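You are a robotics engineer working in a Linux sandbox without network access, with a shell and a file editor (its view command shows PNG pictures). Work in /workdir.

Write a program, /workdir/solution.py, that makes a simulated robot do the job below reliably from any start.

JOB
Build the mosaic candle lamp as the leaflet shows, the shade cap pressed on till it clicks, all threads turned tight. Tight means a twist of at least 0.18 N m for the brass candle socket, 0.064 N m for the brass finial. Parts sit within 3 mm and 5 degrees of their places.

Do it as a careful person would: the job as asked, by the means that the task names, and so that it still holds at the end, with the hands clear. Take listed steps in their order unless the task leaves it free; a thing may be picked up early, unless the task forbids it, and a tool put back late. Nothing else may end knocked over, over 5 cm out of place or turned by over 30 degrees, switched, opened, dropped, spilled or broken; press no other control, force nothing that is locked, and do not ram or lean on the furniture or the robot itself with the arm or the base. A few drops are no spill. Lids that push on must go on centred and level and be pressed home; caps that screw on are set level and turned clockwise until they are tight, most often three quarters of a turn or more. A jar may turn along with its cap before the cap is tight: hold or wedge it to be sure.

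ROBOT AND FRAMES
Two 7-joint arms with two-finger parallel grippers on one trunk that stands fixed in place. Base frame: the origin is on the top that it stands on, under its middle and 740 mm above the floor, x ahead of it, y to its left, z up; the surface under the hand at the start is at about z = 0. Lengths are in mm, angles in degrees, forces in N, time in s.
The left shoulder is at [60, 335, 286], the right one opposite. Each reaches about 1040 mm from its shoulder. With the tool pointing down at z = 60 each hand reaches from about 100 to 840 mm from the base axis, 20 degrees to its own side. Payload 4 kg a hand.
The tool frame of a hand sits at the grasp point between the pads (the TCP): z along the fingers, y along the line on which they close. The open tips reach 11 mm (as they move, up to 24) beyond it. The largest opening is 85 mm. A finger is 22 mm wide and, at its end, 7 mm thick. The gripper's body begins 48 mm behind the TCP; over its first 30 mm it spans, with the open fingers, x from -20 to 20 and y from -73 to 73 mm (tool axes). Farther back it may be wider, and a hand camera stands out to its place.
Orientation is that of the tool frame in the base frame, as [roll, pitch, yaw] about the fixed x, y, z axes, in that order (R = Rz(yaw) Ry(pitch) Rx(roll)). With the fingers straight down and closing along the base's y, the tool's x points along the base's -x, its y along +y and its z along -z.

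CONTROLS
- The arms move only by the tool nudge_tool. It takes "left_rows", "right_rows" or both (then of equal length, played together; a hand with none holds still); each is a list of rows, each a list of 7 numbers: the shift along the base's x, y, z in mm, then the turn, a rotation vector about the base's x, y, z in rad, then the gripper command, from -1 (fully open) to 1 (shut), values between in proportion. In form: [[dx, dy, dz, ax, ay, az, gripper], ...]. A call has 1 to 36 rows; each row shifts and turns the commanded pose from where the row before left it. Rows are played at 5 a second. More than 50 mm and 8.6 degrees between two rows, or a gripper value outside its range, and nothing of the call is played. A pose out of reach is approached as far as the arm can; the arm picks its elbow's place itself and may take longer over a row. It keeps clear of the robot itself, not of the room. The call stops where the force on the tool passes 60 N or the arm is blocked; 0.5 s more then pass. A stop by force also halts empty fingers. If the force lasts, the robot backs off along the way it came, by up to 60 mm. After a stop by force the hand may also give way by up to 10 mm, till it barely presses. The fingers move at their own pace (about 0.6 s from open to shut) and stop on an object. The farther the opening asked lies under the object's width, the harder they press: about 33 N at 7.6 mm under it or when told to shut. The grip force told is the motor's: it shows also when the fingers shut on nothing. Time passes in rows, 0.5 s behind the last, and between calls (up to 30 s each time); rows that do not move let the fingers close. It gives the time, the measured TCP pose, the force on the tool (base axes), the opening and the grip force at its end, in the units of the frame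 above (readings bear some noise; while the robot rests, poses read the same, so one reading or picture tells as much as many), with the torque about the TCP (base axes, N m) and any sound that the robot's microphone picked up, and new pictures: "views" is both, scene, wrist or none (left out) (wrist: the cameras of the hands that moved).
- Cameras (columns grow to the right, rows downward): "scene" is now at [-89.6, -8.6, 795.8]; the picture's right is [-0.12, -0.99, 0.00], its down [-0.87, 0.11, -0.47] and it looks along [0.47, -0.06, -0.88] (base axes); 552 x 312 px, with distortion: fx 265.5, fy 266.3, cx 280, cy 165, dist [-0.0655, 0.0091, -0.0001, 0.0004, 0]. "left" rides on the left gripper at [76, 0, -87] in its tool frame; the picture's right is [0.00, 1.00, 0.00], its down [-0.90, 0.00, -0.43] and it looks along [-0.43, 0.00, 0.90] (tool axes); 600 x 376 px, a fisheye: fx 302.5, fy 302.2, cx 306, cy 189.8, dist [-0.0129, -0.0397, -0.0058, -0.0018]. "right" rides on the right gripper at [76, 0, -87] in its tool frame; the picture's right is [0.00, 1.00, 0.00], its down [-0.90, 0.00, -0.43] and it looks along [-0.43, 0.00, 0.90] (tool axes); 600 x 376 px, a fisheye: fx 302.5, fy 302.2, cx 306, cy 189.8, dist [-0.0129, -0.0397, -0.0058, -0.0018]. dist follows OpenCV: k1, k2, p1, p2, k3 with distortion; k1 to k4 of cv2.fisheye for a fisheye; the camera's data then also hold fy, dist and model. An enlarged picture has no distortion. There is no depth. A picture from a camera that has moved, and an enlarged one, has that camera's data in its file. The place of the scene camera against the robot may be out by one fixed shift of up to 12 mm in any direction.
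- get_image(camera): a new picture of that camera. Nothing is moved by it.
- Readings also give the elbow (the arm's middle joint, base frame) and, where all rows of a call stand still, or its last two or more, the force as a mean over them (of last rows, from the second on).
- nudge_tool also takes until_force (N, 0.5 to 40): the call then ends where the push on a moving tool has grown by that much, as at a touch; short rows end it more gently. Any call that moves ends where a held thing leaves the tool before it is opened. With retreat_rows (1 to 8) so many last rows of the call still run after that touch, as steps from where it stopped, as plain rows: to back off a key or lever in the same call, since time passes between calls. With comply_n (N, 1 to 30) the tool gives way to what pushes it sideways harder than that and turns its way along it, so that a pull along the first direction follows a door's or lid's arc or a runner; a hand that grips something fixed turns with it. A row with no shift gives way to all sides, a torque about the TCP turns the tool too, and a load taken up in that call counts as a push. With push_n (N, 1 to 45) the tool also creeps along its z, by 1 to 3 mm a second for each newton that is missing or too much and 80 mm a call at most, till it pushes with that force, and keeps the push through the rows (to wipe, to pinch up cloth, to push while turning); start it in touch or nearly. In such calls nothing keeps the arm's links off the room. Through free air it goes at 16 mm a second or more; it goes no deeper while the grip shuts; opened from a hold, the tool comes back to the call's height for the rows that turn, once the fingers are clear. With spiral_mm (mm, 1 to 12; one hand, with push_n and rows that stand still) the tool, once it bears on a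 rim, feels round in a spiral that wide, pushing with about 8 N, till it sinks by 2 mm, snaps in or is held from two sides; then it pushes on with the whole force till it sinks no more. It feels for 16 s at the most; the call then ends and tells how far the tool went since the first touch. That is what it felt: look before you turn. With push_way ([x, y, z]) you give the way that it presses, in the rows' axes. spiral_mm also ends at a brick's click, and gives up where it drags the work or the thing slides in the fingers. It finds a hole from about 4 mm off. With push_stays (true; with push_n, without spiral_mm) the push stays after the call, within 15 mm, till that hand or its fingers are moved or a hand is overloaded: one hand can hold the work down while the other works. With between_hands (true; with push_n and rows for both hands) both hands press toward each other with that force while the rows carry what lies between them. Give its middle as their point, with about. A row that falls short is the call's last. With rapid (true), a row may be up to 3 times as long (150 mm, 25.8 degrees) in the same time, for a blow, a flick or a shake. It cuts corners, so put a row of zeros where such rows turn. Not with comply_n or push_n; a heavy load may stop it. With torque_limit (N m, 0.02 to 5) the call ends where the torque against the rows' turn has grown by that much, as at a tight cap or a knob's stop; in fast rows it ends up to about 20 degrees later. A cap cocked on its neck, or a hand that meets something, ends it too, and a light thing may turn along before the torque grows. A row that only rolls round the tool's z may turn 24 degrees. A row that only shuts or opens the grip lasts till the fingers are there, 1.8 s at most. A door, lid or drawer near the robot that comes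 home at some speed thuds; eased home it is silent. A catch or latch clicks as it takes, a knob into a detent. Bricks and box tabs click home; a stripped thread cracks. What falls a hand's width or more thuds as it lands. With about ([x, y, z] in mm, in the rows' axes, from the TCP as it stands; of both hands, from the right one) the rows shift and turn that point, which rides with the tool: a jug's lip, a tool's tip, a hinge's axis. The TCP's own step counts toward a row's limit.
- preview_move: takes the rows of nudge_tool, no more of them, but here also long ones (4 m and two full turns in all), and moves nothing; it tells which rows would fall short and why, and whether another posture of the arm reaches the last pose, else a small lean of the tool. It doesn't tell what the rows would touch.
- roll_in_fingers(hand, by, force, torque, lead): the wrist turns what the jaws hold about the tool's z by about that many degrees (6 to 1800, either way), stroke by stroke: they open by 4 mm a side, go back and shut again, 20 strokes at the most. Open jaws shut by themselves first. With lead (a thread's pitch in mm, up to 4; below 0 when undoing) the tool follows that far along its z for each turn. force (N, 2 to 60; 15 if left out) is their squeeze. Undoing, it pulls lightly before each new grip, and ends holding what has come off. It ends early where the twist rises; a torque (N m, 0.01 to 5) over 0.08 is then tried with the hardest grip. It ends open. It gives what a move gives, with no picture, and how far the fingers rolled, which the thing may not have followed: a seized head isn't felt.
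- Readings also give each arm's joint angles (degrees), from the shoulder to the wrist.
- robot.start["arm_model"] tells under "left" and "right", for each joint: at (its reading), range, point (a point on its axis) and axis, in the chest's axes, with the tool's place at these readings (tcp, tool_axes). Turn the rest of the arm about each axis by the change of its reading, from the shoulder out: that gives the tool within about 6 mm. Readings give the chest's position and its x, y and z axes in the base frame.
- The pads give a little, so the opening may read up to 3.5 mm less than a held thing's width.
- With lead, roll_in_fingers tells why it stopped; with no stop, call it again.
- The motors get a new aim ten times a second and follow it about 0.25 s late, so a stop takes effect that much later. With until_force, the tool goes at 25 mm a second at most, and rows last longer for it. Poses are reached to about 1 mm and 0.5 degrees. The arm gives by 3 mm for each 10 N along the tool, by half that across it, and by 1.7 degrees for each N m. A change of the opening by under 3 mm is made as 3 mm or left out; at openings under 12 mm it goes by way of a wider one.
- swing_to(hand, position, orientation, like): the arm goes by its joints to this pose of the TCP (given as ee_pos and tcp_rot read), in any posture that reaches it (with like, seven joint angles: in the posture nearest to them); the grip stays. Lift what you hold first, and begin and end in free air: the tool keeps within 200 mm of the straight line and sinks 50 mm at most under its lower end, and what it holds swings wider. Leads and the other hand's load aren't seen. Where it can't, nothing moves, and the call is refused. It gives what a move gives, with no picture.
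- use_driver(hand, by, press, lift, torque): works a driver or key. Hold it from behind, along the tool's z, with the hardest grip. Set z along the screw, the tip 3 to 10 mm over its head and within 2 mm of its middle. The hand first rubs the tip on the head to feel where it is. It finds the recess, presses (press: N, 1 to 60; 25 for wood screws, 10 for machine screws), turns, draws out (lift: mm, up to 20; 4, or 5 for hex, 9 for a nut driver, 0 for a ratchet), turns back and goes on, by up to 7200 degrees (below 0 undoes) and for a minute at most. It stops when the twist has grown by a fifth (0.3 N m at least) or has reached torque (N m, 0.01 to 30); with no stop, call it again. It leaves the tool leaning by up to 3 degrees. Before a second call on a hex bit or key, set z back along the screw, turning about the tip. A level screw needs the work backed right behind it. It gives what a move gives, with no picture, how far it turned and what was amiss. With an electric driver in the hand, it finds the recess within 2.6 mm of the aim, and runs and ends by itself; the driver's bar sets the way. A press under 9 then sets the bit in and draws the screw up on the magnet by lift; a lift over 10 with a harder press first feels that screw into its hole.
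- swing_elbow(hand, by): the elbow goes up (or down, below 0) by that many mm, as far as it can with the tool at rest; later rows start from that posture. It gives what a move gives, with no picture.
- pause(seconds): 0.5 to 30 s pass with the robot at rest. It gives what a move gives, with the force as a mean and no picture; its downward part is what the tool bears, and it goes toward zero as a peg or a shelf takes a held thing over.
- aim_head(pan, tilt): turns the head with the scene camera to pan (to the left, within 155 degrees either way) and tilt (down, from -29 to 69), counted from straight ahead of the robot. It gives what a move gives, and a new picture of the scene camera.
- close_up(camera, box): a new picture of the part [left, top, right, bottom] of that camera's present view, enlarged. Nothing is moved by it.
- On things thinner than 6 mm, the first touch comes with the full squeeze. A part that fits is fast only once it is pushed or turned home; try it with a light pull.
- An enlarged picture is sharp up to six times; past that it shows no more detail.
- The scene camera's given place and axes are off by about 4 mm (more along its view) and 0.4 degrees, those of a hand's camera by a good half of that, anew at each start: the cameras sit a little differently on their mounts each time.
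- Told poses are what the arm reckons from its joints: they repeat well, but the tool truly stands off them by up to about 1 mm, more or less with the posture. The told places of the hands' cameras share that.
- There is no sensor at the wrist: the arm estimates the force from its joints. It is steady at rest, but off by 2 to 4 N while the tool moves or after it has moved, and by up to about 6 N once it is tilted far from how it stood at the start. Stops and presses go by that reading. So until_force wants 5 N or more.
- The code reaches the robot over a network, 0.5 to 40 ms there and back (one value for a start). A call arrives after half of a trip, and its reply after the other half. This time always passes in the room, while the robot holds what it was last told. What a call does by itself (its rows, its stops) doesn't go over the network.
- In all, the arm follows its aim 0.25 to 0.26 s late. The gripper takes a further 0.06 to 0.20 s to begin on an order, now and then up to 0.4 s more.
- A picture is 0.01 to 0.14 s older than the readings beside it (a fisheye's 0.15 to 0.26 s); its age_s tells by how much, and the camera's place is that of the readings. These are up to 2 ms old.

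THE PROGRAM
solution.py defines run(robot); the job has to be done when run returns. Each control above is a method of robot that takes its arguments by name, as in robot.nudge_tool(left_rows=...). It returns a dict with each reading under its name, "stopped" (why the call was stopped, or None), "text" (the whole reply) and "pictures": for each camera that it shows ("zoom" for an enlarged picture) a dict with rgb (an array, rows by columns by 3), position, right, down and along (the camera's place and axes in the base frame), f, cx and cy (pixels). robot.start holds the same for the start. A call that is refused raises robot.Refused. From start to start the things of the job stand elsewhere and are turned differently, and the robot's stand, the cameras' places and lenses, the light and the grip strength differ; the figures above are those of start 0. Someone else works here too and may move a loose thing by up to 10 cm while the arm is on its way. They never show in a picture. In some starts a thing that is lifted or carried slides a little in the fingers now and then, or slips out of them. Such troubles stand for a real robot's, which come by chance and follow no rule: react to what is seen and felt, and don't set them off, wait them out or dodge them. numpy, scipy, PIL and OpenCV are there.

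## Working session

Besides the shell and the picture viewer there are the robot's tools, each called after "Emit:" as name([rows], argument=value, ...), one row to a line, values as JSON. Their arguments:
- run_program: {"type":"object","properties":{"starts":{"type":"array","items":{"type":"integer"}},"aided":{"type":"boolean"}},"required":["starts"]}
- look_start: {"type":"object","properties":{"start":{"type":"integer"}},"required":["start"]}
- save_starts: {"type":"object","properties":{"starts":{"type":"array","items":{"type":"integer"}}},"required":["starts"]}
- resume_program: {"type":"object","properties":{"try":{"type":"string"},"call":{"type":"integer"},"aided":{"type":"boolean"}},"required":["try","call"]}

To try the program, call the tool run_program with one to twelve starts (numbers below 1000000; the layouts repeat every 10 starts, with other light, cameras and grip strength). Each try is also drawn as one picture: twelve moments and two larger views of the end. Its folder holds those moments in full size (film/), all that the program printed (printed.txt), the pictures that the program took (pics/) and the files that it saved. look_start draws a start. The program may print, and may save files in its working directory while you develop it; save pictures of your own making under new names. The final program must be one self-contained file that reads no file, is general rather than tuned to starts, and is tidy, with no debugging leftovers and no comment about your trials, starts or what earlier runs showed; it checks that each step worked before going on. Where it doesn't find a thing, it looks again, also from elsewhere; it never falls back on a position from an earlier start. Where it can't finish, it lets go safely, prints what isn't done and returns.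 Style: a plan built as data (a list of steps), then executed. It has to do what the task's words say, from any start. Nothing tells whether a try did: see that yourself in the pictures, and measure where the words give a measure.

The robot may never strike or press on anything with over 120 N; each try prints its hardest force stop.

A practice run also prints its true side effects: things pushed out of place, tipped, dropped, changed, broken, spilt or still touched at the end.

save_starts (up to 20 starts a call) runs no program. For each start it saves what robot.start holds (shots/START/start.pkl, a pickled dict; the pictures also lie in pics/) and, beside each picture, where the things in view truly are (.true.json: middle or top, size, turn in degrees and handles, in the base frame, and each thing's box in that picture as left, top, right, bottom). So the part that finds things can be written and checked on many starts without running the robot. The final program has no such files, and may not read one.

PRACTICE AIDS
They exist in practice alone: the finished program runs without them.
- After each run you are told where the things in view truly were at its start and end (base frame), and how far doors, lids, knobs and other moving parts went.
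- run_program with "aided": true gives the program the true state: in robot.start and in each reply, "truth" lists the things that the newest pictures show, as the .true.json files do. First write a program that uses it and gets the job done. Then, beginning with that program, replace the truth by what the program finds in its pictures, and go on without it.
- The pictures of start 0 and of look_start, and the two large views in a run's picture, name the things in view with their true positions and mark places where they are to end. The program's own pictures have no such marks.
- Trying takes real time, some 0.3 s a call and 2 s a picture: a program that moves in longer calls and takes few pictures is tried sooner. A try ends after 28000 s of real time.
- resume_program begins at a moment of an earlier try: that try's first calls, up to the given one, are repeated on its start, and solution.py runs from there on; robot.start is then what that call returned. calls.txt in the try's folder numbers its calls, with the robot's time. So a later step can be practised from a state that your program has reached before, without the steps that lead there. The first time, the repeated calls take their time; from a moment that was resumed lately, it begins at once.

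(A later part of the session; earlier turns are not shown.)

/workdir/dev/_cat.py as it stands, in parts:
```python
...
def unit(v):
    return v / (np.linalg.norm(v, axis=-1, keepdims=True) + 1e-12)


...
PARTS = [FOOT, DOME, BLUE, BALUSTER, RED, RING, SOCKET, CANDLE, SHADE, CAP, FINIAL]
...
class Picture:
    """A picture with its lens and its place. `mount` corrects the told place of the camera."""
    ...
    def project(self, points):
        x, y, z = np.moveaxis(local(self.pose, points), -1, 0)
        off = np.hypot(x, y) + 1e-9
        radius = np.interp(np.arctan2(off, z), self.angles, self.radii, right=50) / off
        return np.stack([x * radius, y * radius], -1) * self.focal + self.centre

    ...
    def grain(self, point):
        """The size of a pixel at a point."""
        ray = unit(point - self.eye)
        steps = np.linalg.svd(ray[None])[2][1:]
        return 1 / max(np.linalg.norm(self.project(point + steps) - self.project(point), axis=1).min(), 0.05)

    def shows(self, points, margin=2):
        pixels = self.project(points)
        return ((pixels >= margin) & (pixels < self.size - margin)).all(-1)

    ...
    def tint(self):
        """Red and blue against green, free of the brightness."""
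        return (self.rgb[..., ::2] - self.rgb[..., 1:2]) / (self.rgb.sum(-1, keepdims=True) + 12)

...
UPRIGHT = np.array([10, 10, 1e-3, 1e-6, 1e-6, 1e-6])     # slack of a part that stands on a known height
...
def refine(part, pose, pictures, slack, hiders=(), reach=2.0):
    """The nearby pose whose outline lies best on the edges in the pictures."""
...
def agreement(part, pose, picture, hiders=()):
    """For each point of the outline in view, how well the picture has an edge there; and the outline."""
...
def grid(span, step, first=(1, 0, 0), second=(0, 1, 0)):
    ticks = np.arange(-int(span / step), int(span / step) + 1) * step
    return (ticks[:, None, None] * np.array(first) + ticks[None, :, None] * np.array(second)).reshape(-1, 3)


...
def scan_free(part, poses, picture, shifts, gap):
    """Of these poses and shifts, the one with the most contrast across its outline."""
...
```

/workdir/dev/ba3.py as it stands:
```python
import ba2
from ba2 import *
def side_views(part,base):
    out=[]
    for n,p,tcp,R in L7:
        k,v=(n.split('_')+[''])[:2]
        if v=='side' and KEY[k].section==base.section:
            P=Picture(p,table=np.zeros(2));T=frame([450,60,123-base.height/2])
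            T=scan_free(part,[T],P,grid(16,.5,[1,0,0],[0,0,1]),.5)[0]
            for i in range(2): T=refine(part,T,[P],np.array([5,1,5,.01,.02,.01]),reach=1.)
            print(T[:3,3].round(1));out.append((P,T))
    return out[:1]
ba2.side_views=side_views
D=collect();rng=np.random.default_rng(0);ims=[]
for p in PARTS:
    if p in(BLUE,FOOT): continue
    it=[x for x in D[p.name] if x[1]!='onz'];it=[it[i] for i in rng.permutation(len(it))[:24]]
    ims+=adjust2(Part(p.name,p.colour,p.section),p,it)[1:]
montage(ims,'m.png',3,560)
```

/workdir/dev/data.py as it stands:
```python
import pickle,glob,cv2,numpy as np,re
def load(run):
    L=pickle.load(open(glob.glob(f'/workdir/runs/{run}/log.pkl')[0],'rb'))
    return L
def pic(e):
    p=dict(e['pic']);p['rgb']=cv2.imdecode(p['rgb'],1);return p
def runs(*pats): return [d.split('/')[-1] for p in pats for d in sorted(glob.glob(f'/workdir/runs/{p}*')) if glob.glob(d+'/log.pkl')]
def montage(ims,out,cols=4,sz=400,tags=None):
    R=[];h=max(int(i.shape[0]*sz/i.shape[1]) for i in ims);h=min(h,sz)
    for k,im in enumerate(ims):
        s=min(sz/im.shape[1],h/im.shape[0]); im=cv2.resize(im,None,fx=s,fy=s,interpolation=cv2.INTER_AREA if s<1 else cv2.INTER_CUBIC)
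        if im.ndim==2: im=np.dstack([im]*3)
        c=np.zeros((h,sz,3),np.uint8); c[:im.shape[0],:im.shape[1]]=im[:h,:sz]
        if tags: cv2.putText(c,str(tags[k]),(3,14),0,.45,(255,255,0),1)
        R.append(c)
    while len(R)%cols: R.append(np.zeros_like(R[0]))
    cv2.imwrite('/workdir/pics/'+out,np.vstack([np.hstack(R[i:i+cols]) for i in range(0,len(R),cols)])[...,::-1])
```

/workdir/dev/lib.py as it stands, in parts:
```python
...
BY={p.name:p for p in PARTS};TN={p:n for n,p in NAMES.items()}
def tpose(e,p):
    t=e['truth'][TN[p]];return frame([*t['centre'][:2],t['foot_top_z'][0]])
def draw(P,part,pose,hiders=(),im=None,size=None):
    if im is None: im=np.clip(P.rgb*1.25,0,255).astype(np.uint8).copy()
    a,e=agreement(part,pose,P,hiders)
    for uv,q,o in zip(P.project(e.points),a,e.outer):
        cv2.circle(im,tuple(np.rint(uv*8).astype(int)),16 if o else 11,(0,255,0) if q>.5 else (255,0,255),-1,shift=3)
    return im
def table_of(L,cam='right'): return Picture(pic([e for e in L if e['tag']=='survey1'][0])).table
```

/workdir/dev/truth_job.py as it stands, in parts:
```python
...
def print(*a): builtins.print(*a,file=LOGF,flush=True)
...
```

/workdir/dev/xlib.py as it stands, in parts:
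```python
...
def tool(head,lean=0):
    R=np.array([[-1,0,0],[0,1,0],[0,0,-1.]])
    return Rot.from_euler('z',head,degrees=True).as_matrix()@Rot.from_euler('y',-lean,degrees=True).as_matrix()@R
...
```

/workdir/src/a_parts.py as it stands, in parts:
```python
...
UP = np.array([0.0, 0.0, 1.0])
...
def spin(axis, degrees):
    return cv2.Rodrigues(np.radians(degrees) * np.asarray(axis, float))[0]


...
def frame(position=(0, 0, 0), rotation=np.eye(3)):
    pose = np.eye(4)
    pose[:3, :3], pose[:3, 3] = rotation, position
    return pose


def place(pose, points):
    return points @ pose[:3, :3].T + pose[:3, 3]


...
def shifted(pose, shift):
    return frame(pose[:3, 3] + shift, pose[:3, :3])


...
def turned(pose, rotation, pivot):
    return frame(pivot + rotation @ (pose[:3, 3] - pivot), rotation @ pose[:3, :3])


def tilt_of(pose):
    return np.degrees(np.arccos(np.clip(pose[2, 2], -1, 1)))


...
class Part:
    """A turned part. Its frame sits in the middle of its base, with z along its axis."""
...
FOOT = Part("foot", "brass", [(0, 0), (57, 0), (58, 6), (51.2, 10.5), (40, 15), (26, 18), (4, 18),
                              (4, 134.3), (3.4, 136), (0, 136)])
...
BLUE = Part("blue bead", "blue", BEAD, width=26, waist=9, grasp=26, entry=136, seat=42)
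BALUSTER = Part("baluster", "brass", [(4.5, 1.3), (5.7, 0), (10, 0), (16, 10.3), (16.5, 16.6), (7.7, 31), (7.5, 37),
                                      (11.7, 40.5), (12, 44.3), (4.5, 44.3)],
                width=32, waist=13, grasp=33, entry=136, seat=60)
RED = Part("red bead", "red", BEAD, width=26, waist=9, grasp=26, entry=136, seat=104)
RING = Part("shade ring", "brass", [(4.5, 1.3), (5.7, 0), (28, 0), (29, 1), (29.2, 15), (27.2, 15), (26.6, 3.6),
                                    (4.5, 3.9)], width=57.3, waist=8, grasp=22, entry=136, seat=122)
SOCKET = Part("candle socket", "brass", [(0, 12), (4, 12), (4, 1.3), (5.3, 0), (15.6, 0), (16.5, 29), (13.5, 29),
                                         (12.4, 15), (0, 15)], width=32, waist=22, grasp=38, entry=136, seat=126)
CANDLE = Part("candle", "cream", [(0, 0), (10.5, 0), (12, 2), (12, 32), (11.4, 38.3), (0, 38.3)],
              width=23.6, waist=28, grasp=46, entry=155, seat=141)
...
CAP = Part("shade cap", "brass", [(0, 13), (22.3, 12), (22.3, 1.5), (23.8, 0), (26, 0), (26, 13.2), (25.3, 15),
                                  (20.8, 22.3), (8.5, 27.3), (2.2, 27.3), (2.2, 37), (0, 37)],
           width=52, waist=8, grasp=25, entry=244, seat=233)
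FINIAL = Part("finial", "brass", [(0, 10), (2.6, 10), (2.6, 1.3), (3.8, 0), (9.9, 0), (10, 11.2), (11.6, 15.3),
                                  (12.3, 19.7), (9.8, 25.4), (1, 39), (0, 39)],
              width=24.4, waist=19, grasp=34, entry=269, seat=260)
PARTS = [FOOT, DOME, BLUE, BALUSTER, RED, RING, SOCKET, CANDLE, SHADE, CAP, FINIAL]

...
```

View /workdir/pics/m.png

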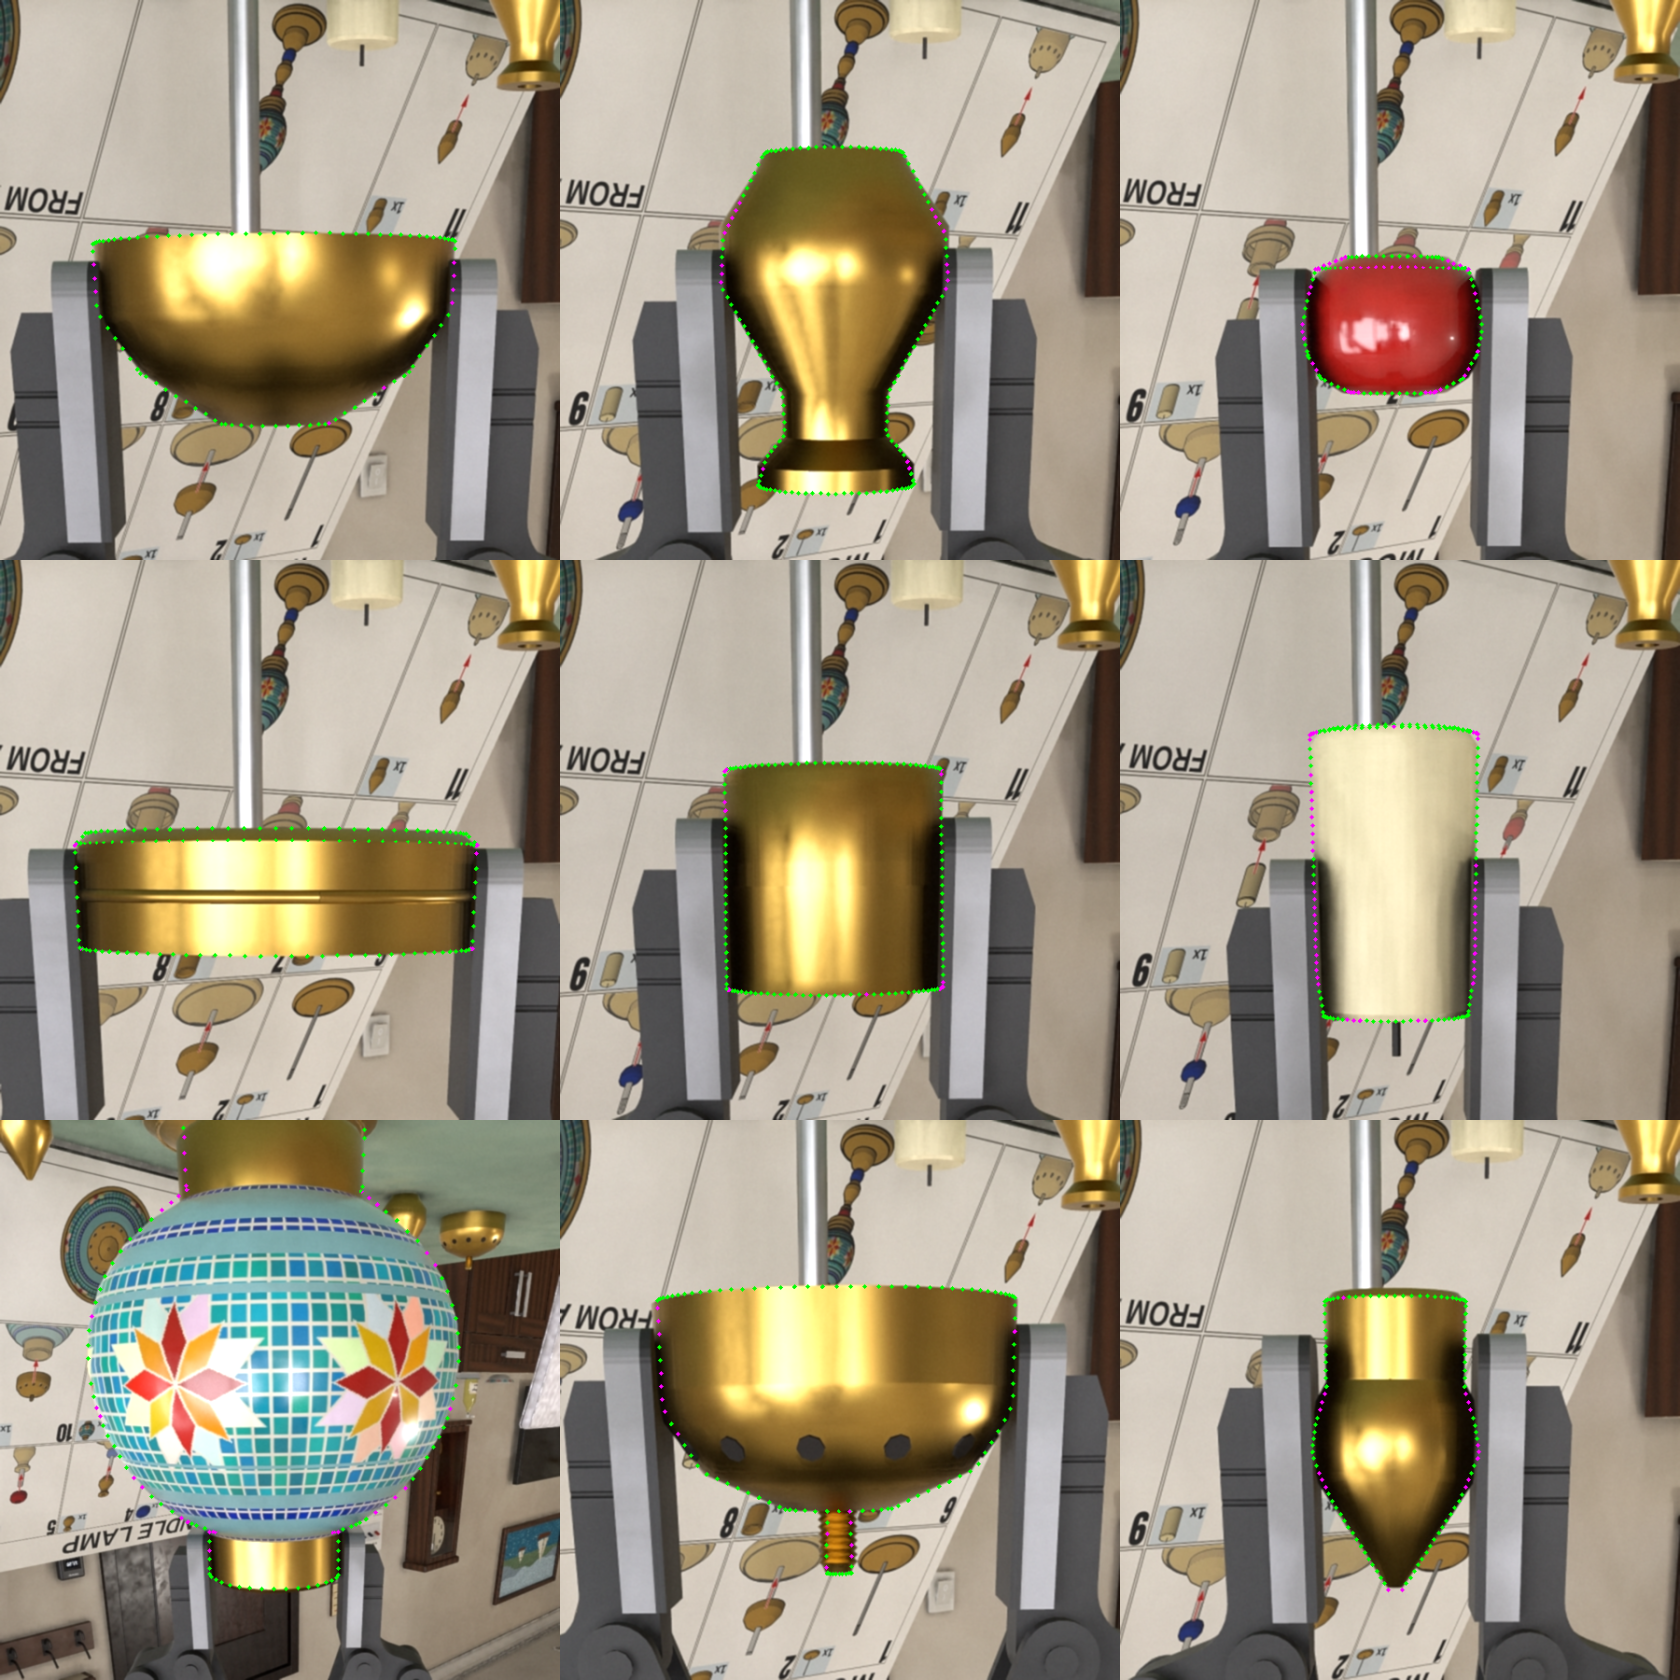

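```bash
cd /workdir/dev && python - <<'EOF'
from lib import *
L=load('020_start4');print({k:v['size'] for k,v in L[0]['truth'].items()})
s=open('/workdir/src/a_parts.py').read()
a=s.index('FINIAL = Part');b=s.index('PARTS = [')
s=s[:a]+'''FINIAL = Part("finial", "brass", [(0, 10), (2.6, 10), (2.6, 1.3), (3.8, 0), (8.8, 0), (10, 1.2), (10, 12), (11.7, 16),
                                  (12.3, 20.5), (9.8, 26.3), (1, 39.3), (0, 39.3)],
              width=24.4, waist=20, grasp=34, entry=269, seat=260)
'''+s[b:]
s=s.replace("(0, 0), (10.5, 0), (12, 2), (12, 32), (11.4, 38.3), (0, 38.3)","(0, 0), (10.7, 0), (12, 1.3), (12, 32), (11.3, 38.3), (0, 38.3)")
s=s.replace("(27.2, 15), (26.6, 3.6),\n                                    (4.5, 3.9)","(27.2, 15), (26, 3.9),\n                                    (4.5, 3.9)").replace("(28, 0), (29, 1), (29.2, 15)","(27.7, 0), (29.1, 1.4), (29.2, 15)")
s=s.replace("(11.7, 40.5), (12, 44.3)","(11.6, 41), (12, 44.3)").replace("(16, 10.3), (16.5, 16.6), (7.7, 31), (7.5, 37)","(16, 10.3), (16.6, 16.6), (8, 31.2), (7.7, 37)")
s=s.replace("(2.2, 27.3), (2.2, 37)","(2.4, 27.3), (2.2, 37)")
open('/workdir/src/a_parts.py','w').write(s)
EOF
python ba3.py | grep -A1 -E "^(candle 2|finial)"
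cat > held.py <<'EOF'
from lib import *
M=pickle.load(open('mounts.pkl','rb'))
import sys
TILT=float(sys.argv[1]);DEP=float(sys.argv[2])
def nominal(tool,p): return tool@frame([0,0,p.grasp],spin([1,0,0],180))
def fit_held(p,tool,P,guess):
    x,y,z=tool[:3,:3].T
    c=place(guess,UP*p.waist)
    poses=[turned(guess,spin(y,a),c) for a in (0,)]
    shifts=grid(8,.8,x,z)
    slack=np.r_[np.abs(x)*DEP+np.abs(z)*DEP+.7,np.abs(y)*TILT+.002]
    C=[refine(p,q,[P],slack,reach=1.2) for q in scan_free(p,poses,P,shifts,.6)[:3]+[guess]]
    A=[agreement(p,q,P)[0].mean() for q in C]
    return C[int(np.argmax(A))],max(A)
res={};ims=[]
for r in runs('018','019','020'):
    L=load(r);tb=table_of(L)
    e=[e for e in L if e['tag']=='calz1'][0];T=tpose(e,FOOT);off=(refine(FOOT,T,[Picture(pic(e),M[r],tb)],UPRIGHT,reach=3)-T)[:3,3]
    for e in L:
        if e['tag'].startswith('gripz'):
            p=BY[e['tag'].split(':')[1]];P=Picture(pic(e),M[r],tb);u=refine(p,shifted(tpose(e,p),off),[P],UPRIGHT)
            u2,_=fit_held(p,e['tool'],P,u);rel=np.linalg.inv(e['tool'])@u;bias=np.linalg.inv(u2)@u
        if e['tag'].startswith('heldz'):
            p=BY[e['tag'].split(':')[1]];P=Picture(pic(e),M[r],tb);T=shifted(tpose(e,p),off);g=e['tool']@rel
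            q,a=fit_held(p,e['tool'],P,g);R=e['tool'][:3,:3]
            def er(q): c=place(q,UP*p.height/2);return np.r_[c[:2]-T[:2,3],q[2,3]-T[2,3]]@R
            err=er(q);e2=er(q@bias)
            res.setdefault(p.name,[]).append(np.r_[err[::2],tilt_of(q),e2[::2],tilt_of(q@bias),er(g)[::2],a])
            if np.abs(e2[:2]).max()>1.5 or abs(e2[2])>2.5: ims.append((draw(P,p,q),r[4:]+str(err.round(1))))
np.set_printoptions(suppress=True,linewidth=150)
for k,v in res.items(): print('%-14s'%k,len(v),np.mean(v,0).round(1),np.std(v,0).round(1))
print(len(ims))
if ims: montage([i for i,t in ims[:20]],'m.png',5,380,[t for i,t in ims])
EOF
python held.py .1 5 & python held.py .01 2 >o2; wait; cat o2
```

```text
{'brass lamp foot': [116.0, 116.0, 136.0], 'brass dome': [52.0, 49.0, 24.0], 'blue bead': [27.0, 26.0, 18.0], 'brass baluster': [33.0, 31.0, 44.0], 'red bead': [27.0, 26.0, 18.0], 'brass shade ring': [58.0, 58.0, 15.0], 'short lamp candle': [24.0, 24.0, 38.0], 'mosaic lamp shade': [108.0, 108.0, 118.0], 'brass candle socket': [33.0, 33.0, 29.0], 'brass shade cap': [52.0, 52.0, 36.0], 'brass finial': [25.0, 25.0, 39.0], 'leaflet': [420.0, 193.0, 265.0]}
candle 25 agree 0.689 -> 0.707 [0.52] [0.56]
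    [(0.0, 0.0), (10.6, 0.0), (12.1, 0.3), (12.1, 32.3), (11.3, 38.3), (0.0, 38.3)]
--
finial 25 agree 0.539 -> 0.534 [0.83] [0.83]
    [(0.0, 10.0), (2.6, 10.0), (2.6, 1.3), (3.8, -0.0), (8.8, 0.0), (9.9, 1.0), (9.9, 12.0), (11.6, 16.1), (12.3, 20.5), (9.8, 26.4), (1.0, 39.3), (0.0, 39.3)]
dome           16 [-0.1 -0.6  0.6 -0.4 -0.1  0.5 -0.5 -0.2  0.7] [0.6 0.4 0.2 0.5 0.3 0.2 0.7 0.8 0. ]
blue bead      16 [ 0.2 -1.2  1.6 -0.1 -0.8  1.8 -0.5  0.1  0.8] [0.8 0.8 0.9 0.7 0.7 0.7 1.1 0.4 0. ]
baluster       15 [ 1.2 -1.8  1.3 -0.9 -0.1  0.8 -0.6 -0.1  0.7] [0.6 0.2 0.2 0.5 0.3 0.5 0.6 0.3 0. ]
red bead       15 [ 0.5 -1.5  1.4 -0.2 -0.7  1.  -0.6 -0.1  0.8] [0.6 0.5 0.8 0.9 0.8 0.5 0.7 0.4 0. ]
shade ring     15 [-0.2 -0.9  0.3 -0.6 -0.1  0.3 -0.3 -0.1  0.8] [0.5 0.4 0.2 0.4 0.4 0.2 0.9 0.4 0. ]
candle socket  14 [-0.5 -0.5  0.8 -0.8  0.1  0.3 -0.7  0.1  0.7] [0.5 0.4 0.2 0.5 0.3 0.2 0.7 0.4 0. ]
candle         14 [-0.7  0.4  1.3 -0.5  0.   0.4 -0.6  0.1  0.9] [0.7 0.4 0.3 0.6 0.3 0.2 0.7 0.3 0. ]
shade          12 [ 0.4  0.   0.7  0.5 -0.2  0.7  0.5 -0.9  0.6] [0.5 0.6 0.7 0.5 0.7 0.8 1.2 1.6 0. ]
shade cap      11 [-0.3 -0.2  0.6 -0.2 -0.2  0.7 -0.1 -0.4  0.7] [0.6 0.2 0.2 0.6 0.2 0.2 0.5 0.3 0. ]
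finial         11 [ 1.5 -2.1  2.6  0.4 -0.7  1.5 -0.3  0.   0.6] [1.2 1.2 1.3 1.1 1.1 1.4 0.8 0.4 0. ]
7
dome           16 [-0.1 -0.5  0.3 -0.4 -0.   0.3 -0.5 -0.2  0.7] [0.6 0.4 0.1 0.5 0.3 0.1 0.7 0.8 0. ]
blue bead      16 [ 0.1 -1.1  0.2 -0.  -0.9  0.2 -0.5  0.1  0.7] [0.8 0.7 0.1 0.7 0.6 0.1 1.1 0.4 0. ]
baluster       15 [ 1.  -1.7  0.6 -0.9 -0.   0.4 -0.6 -0.1  0.7] [0.7 0.2 0.2 0.5 0.3 0.2 0.6 0.3 0. ]
red bead       15 [ 0.3 -1.3  0.2 -0.1 -0.8  0.2 -0.6 -0.1  0.8] [0.6 0.5 0.1 0.8 0.7 0.1 0.7 0.4 0. ]
shade ring     15 [-0.2 -0.9  0.2 -0.6 -0.1  0.2 -0.3 -0.1  0.8] [0.5 0.4 0.2 0.5 0.4 0.2 0.9 0.4 0. ]
candle socket  14 [-0.4 -0.5  0.6 -0.8  0.1  0.3 -0.7  0.1  0.7] [0.5 0.5 0.2 0.5 0.3 0.1 0.7 0.4 0. ]
candle         14 [-0.5  0.1  0.8 -0.5  0.   0.4 -0.6  0.1  0.8] [0.7 0.4 0.3 0.6 0.4 0.2 0.7 0.3 0. ]
shade          12 [ 0.2 -0.   0.4  0.3 -0.3  0.3  0.5 -0.9  0.6] [1.  0.6 0.1 1.  0.5 0.1 1.2 1.6 0. ]
shade cap      11 [-0.2 -0.3  0.3 -0.1 -0.3  0.3 -0.1 -0.4  0.7] [0.6 0.2 0.1 0.6 0.2 0.1 0.5 0.3 0. ]
finial         11 [ 0.1 -0.6  0.3 -0.1 -0.2  0.3 -0.3  0.   0.6] [0.5 0.7 0.1 0.6 0.7 0.2 0.8 0.4 0. ]
6
```

```bash
cd /workdir && f=runs/019_start2/printed.txt; ls runs/019_start2; grep -n "DOWN candle socket" -A4 $f | cut -c1-260; echo ...; grep -n "STROKE [5-9]" -B1 -A2 runs/019_start*/printed.txt | cut -c14-330 | head -70; grep -rh "preview" runs/00*/printed.txt runs/01*/printed.txt | cut -c1-600 | head -5
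```

```text
calls.txt
film
film.png
log.pkl
printed.txt
solution.py
113:DOWN candle socket 133.5
114-   133.9 nudge r [337.9, -58.6, 171.0] [179.8, -0.4, -84.0] F [0.0, 1.0, -3.9] Tz 0.01 w 32.4 33.1 q [52, 20, 10, 109, -4, 51, -124] el 680  
115-STROKE 0 144 None
116-   134.8 nudge r [338.0, -58.8, 172.2] [179.8, -0.4, -84.1] F [-0.6, 0.1, -0.7] Tz -0.08 w 44.0 0.0 q [52, 20, 10, 109, -4, 51, -124] el 679  
117-CHANGE brass candle socket [338.0, -59.0, 161.0] -> [338.0, -59.0, 147.0] tilt 0
...
t2/printed.txt-151-   210.8 nudge r [337.8, -58.2, 171.6] [179.9, -0.3, -85.0] F [0.2, 0.6, -2.1] Tz -0.12 w 32.4 32.4 q [53, 20, 12, 109, -5, 51, -124] el 680  
t2/printed.txt:152:STROKE 5 1643 None
t2/printed.txt-153-   212.7 nudge r [338.9, -58.4, 172.3] [179.9, -0.4, -85.0] F [-0.2, 0.2, -0.5] Tz -0.13 w 44.4 0.1 q [53, 20, 12, 109, -5, 51, -124] el 680  
t2/printed.txt-154-   [130.0, 159.0] 0 -63.0 foot 137.0 [338.0, -59.0, 68.0]

t2/printed.txt-158-   226.2 nudge r [337.8, -58.3, 171.6] [-180.0, -0.3, -85.1] F [0.8, 0.4, -0.1] Tz -0.1 w 32.4 32.7 q [54, 20, 12, 109, -5, 51, -124] el 680  
t2/printed.txt:159:STROKE 6 1943 None
t2/printed.txt-160-   227.9 nudge r [337.7, -58.6, 172.5] [179.9, -0.3, -85.1] F [1.1, -0.6, 1.0] Tz -0.11 w 44.0 0.1 q [54, 20, 12, 109, -5, 51, -124] el 680  
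t2/printed.txt-161-CHANGE brass candle socket [338.0, -59.0, 144.0] -> [338.0, -59.0, 141.0] tilt 0

t2/printed.txt-166-   239.9 nudge r [338.1, -58.5, 171.9] [180.0, -0.3, -6.2] F [1.3, 0.4, -0.2] Tz -0.22 w 32.0 32.8 q [40, 20, -5, 109, 3, 50, -53] el 681 stopped in row 20 (right hand): the torque grew by the amount asked; the commanded pose is now the measured one 
t2/printed.txt:167:STROKE 7 2164 stopped in row 20 (right hand): the torque grew by the amount asked; the commanded pose is now the measured one
t2/printed.txt-168-   240.8 nudge r [337.0, -58.2, 172.2] [180.0, -0.3, -6.2] F [1.0, -0.5, -0.1] Tz -0.03 w 44.0 0.0 q [40, 20, -5, 109, 3, 50, -53] el 681  
t2/printed.txt-169-   [127.0, 156.0] 0 116.0 foot 136.0 [338.0, -59.0, 68.0]

t5/printed.txt-150-   209.5 nudge r [388.6, -83.5, 168.1] [-179.9, 0.0, -92.7] F [1.8, 1.3, -4.0] Tz 0.23 w 32.4 30.2 q [49, 23, 17, 106, -8, 52, -121] el 672  
t5/printed.txt:151:STROKE 5 1356 None
t5/printed.txt-152-   211.1 nudge r [388.7, -83.8, 168.9] [-179.9, 0.0, -92.7] F [0.5, 0.2, -1.2] Tz 0.16 w 44.5 0.1 q [49, 23, 17, 106, -8, 52, -121] el 672  
t5/printed.txt-153-   [130.0, 159.0] 0 100.0 foot 165.0 [389.0, -84.0, 68.0]

t5/printed.txt-157-   226.2 nudge r [388.8, -83.7, 168.0] [-179.9, -0.2, -92.7] F [1.5, 1.5, -3.5] Tz 0.13 w 32.4 30.1 q [50, 23, 18, 106, -8, 52, -121] el 671  
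t5/printed.txt:158:STROKE 6 1656 None
t5/printed.txt-159-   228.1 nudge r [388.8, -83.6, 168.6] [-179.9, -0.2, -92.7] F [0.5, 0.6, -1.2] Tz 0.17 w 44.5 0.0 q [50, 23, 18, 106, -8, 52, -121] el 672  
t5/printed.txt-160-CHANGE brass candle socket [389.0, -84.0, 145.0] -> [389.0, -84.0, 142.0] tilt 0

t5/printed.txt-165-   242.3 nudge r [388.7, -84.0, 168.1] [-180.0, 0.0, -92.7] F [1.4, 0.2, -0.8] Tz 0.23 w 32.4 29.6 q [50, 23, 18, 106, -9, 52, -121] el 671  
t5/printed.txt:166:STROKE 7 1956 None
t5/printed.txt-167-   244.2 nudge r [389.0, -83.8, 168.7] [-180.0, -0.1, -92.7] F [1.2, -0.6, -0.2] Tz 0.19 w 44.5 0.0 q [50, 23, 18, 106, -9, 52, -121] el 672  
t5/printed.txt-168-   [128.0, 157.0] 0 95.0 foot 165.0 [389.0, -84.0, 68.0]

t5/printed.txt-172-   257.0 nudge r [388.3, -83.6, 168.0] [-179.9, 0.0, -34.9] F [0.3, 1.0, -0.7] Tz 0.12 w 32.0 29.5 q [40, 23, 4, 106, -2, 51, -70] el 673 stopped in row 22 (right hand): the torque grew by the amount asked; the commanded pose is now the measured one 
t5/printed.txt:173:STROKE 8 2198 stopped in row 22 (right hand): the torque grew by the amount asked; the commanded pose is now the measured one
t5/printed.txt-174-   258.1 nudge r [388.3, -83.7, 168.0] [-179.9, 0.0, -34.7] F [0.4, 0.9, -0.9] Tz 0.26 w 44.1 0.0 q [40, 23, 4, 106, -2, 51, -69] el 673  
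t5/printed.txt-175-   [128.0, 157.0] 0 95.0 foot 165.0 [389.0, -84.0, 68.0]

t7/printed.txt-150-   218.0 nudge r [433.9, -154.4, 172.0] [-179.9, -0.2, -104.1] F [1.5, 0.2, 0.5] Tz 0.03 w 32.3 28.9 q [39, 23, 19, 105, -9, 53, -120] el 670  
t7/printed.txt:151:STROKE 5 1644 None
t7/printed.txt-152-   219.6 nudge r [434.1, -154.3, 172.4] [-179.9, -0.2, -104.1] F [-0.7, -0.4, -0.2] Tz 0.05 w 44.5 0.0 q [39, 23, 19, 105, -9, 53, -120] el 670  
t7/printed.txt-153-   [130.0, 159.0] 0 -38.0 foot 162.0 [434.0, -154.0, 68.0]

t7/printed.txt-157-   233.1 nudge r [433.8, -154.2, 171.3] [-179.8, 0.3, -104.0] F [0.0, 0.6, -0.4] Tz -0.06 w 32.3 28.7 q [39, 23, 19, 106, -10, 52, -120] el 672  
t7/printed.txt:158:STROKE 6 1944 None
t7/printed.txt-159-   234.0 nudge r [434.0, -154.2, 172.6] [-179.8, 0.3, -104.0] F [0.1, 0.4, -0.8] Tz -0.05 w 44.5 0.0 q [39, 23, 19, 106, -10, 53, -120] el 672  
t7/printed.txt-160-CHANGE brass candle socket [434.0, -154.0, 144.0] -> [434.0, -154.0, 141.0] tilt 0

t7/printed.txt-165-   247.5 nudge r [434.1, -154.8, 172.3] [-180.0, 0.0, -46.4] F [-0.7, -2.0, 0.5] Tz -0.24 w 31.6 28.2 q [30, 23, 6, 105, -3, 52, -68] el 673 stopped in row 21 (right hand): the torque grew by the amount asked; the commanded pose is now the measured one 
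t7/printed.txt:166:STROKE 7 2186 stopped in row 21 (right hand): the torque grew by the amount asked; the commanded pose is now the measured one
t7/printed.txt-167-   248.4 nudge r [434.1, -154.7, 172.3] [-180.0, 0.0, -45.9] F [-0.3, -1.4, 0.6] Tz 0.04 w 43.9 0.1 q [29, 23, 6, 105, -3, 52, -68] el 673  
t7/printed.txt-168-   [127.0, 156.0] 0 143.0 foot 162.0 [434.0, -154.0, 68.0]

t7/printed.txt-284-   436.9 nudge r [434.5, -154.8, 299.6] [179.9, -0.1, -114.3] F [0.8, -1.0, -1.6] Tz 0.04 w 24.8 29.1 q [36, 15, 14, 90, -4, 75, -135] el 691  
t7/printed.txt:285:STROKE 5 1680 None
t7/printed.txt-286-   438.5 nudge r [434.4, -154.5, 300.2] [-180.0, 0.1, -114.2] F [0.3, -0.1, 0.3] Tz -0.01 w 36.4 0.1 q [36, 15, 14, 90, -4, 75, -135] el 692  
t7/printed.txt-287-   [263.0, 302.0] 0 29.0 foot 162.0 [434.0, -154.0, 68.0]

t7/printed.txt-291-   454.6 nudge r [434.5, -154.8, 299.9] [-179.8, 0.1, -103.9] F [0.4, -1.7, -0.6] Tz -0.1 w 24.5 29.2 q [35, 15, 13, 91, -3, 75, -125] el 692  
t7/printed.txt:292:STROKE 6 1979 None
t7/printed.txt-293-   455.5 nudge r [434.3, -154.0, 299.6] [-179.8, 0.1, -103.9] F [0.3, -0.8, -0.3] Tz -0.07 w 36.4 0.1 q [35, 15, 13, 91, -3, 75, -125] el 692  
t7/printed.txt-294-CHANGE brass finial [434.0, -154.0, 283.0] -> [435.0, -154.0, 280.0] tilt 0

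t7/printed.txt-299-   470.8 nudge r [434.6, -154.3, 299.8] [-179.8, 0.1, -33.8] F [0.5, 0.8, 0.6] Tz -0.11 w 24.5 28.2 q [26, 15, 2, 90, -1, 75, -58] el 692 stopped in row 25 (right hand): the torque grew by the amount asked; the commanded pose is now the measured one 
t7/printed.txt:300:STROKE 7 2209 stopped in row 25 (right hand): the torque grew by the amount asked; the commanded pose is now the measured one
t7/printed.txt-301-   471.9 nudge r [434.7, -154.3, 299.8] [-179.8, 0.1, -33.8] F [0.1, 0.5, 0.2] Tz -0.01 w 36.4 0.1 q [26, 15, 2, 90, -1, 75, -58] el 692  
t7/printed.txt-302-   [261.0, 300.0] 0 -161.0 foot 162.0 [434.0, -154.0, 68.0]

t8/printed.txt-150-   221.2 nudge r [464.2, -199.6, 171.9] [180.0, 0.0, -111.6] F [3.2, 1.4, -3.0] Tz 0.04 w 31.9 26.2 q [36, 25, 25, 103, -13, 54, -117] el 664  
t8/printed.txt:151:STROKE 5 1644 None
t8/printed.txt-152-   222.9 nudge r [463.5, -200.4, 172.3] [180.0, 0.0, -111.6] F [1.8, 1.1, -0.2] Tz 0.1 w 44.0 0.1 q [36, 25, 25, 103, -13, 54, -117] el 666  
t8/printed.txt-153-   [130.0, 159.0] 0 -9.0 foot 132.0 [464.0, -200.0, 68.0]
```

```bash
cd /workdir/dev && python - <<'EOF'
from lib import *
M=pickle.load(open('mounts.pkl','rb'))
res={}
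for r in runs('018','019','020'):
    L=load(r);tb=table_of(L)
    for e in L:
        if e['tag'] in('survey0','survey1','cal0','cal2'):
            P=Picture(pic(e),M[r],tb)
            for p in PARTS:
                T=tpose(e,p);c=place(T,UP*(min(p.height/2,10) if p is FOOT else p.height/2))
                if not P.shows(c,12) or P.project(c)[1]>225: continue
                u=P.project(c);rad=.75*min(p.radius,max(p.height/2,p.radius*.7))/P.grain(c)
                m=np.zeros(P.rgb.shape[:2],np.uint8);cv2.circle(m,tuple(np.rint(u).astype(int)),int(rad),1,-1)
                res.setdefault(p.name,[]).append(np.r_[np.median(P.tint[m>0],0)-tb,np.median(P.rgb[m>0].mean(-1))/np.median(P.rgb[P.foreign<.1].mean(-1))])
np.set_printoptions(suppress=True,linewidth=150,precision=2)
for k,v in res.items(): print('%-14s'%k,len(v),np.percentile(v,[1,50,99],axis=0).T.ravel())
# centre of mass and attitudes
for p in PARTS:
    z,r=np.nonzero(p.field<0);z=z*p.CELL-p.MARGIN;com=np.average(z,weights=r)
    H=p.hull;S=np.roll(H,-1,0)-H;n=unit(S[:,::-1]*[1,-1]);t=((np.array([0,com])-H)*S).sum(1)/np.linalg.norm(S,axis=1)
    print(p.name,'com %.1f'%com,[(int(np.degrees(np.arctan2(a[0],-a[1]))),round(float(min(b,l-b)),1)) for a,b,l in zip(n,t,np.linalg.norm(S,axis=1)) if a[0]>-.01 and min(b,l-b)>-3])
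EOF
```

```text
foot           68 [ 0.14  0.15  0.19 -0.18 -0.15 -0.14  0.58  0.65  1.  ]
blue bead      39 [-0.02 -0.01  0.02  0.18  0.25  0.29  0.45  0.51  0.72]
baluster       32 [ 0.11  0.12  0.16 -0.19 -0.15 -0.14  0.52  0.58  0.84]
shade ring     44 [ 0.14  0.15  0.19 -0.18 -0.15 -0.14  0.5   0.59  0.87]
candle socket  28 [ 0.1   0.11  0.17 -0.2  -0.17 -0.14  0.38  0.47  0.7 ]
candle         53 [ 0.05  0.06  0.1  -0.06 -0.02 -0.01  1.23  1.37  2.14]
shade          33 [-0.02 -0.01  0.01 -0.01  0.03  0.05  0.69  0.74  1.09]
shade cap      34 [ 0.15  0.15  0.2  -0.19 -0.16 -0.15  0.54  0.63  0.88]
finial         62 [ 0.08  0.12  0.17 -0.19 -0.16 -0.1   0.51  0.66  1.16]
dome           37 [ 0.14  0.15  0.19 -0.18 -0.16 -0.15  0.54  0.65  1.01]
red bead       38 [ 0.34  0.37  0.43 -0.01  0.03  0.04  0.47  0.59  0.93]
foot com 10.3 [(112, 26.4), (180, 3.4), (0, 57.0), (80, 0.8)]
dome com 9.2 [(0, 26.0), (90, -0.2), (150, 0.3), (180, 8.0)]
blue bead com 9.0 [(156, -2.8), (180, 7.0), (0, 7.0), (23, -2.8), (61, 1.2), (78, 1.5), (101, 1.4), (118, 1.2)]
baluster com 18.5 [(99, 4.5), (180, 12.0), (0, 10.0), (59, 1.0), (84, -0.3)]
red bead com 9.0 [(156, -2.8), (180, 7.0), (0, 7.0), (23, -2.8), (61, 1.2), (78, 1.5), (101, 1.4), (118, 1.2)]
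shade ring com 4.4 [(180, 29.2), (0, 27.7), (89, 2.8)]
candle socket com 11.7 [(180, 16.5), (0, 15.6), (88, 11.2)]
candle com 19.0 [(180, 11.3), (0, 10.7), (90, 13.0)]
shade com 58.5 [(180, 21.8), (0, 24.0), (56, 4.3), (58, -2.3), (67, -0.9), (78, 2.7), (88, 2.0), (95, 1.4), (105, -0.1), (116, 3.4), (124, 3.1), (125, -2.4)]
shade cap com 15.2 [(0, 26.0), (90, -2.0), (141, 11.8), (180, 2.2)]
finial com 16.2 [(0, 8.8), (83, 5.7), (113, 1.0), (124, -2.8), (180, 1.0)]
```

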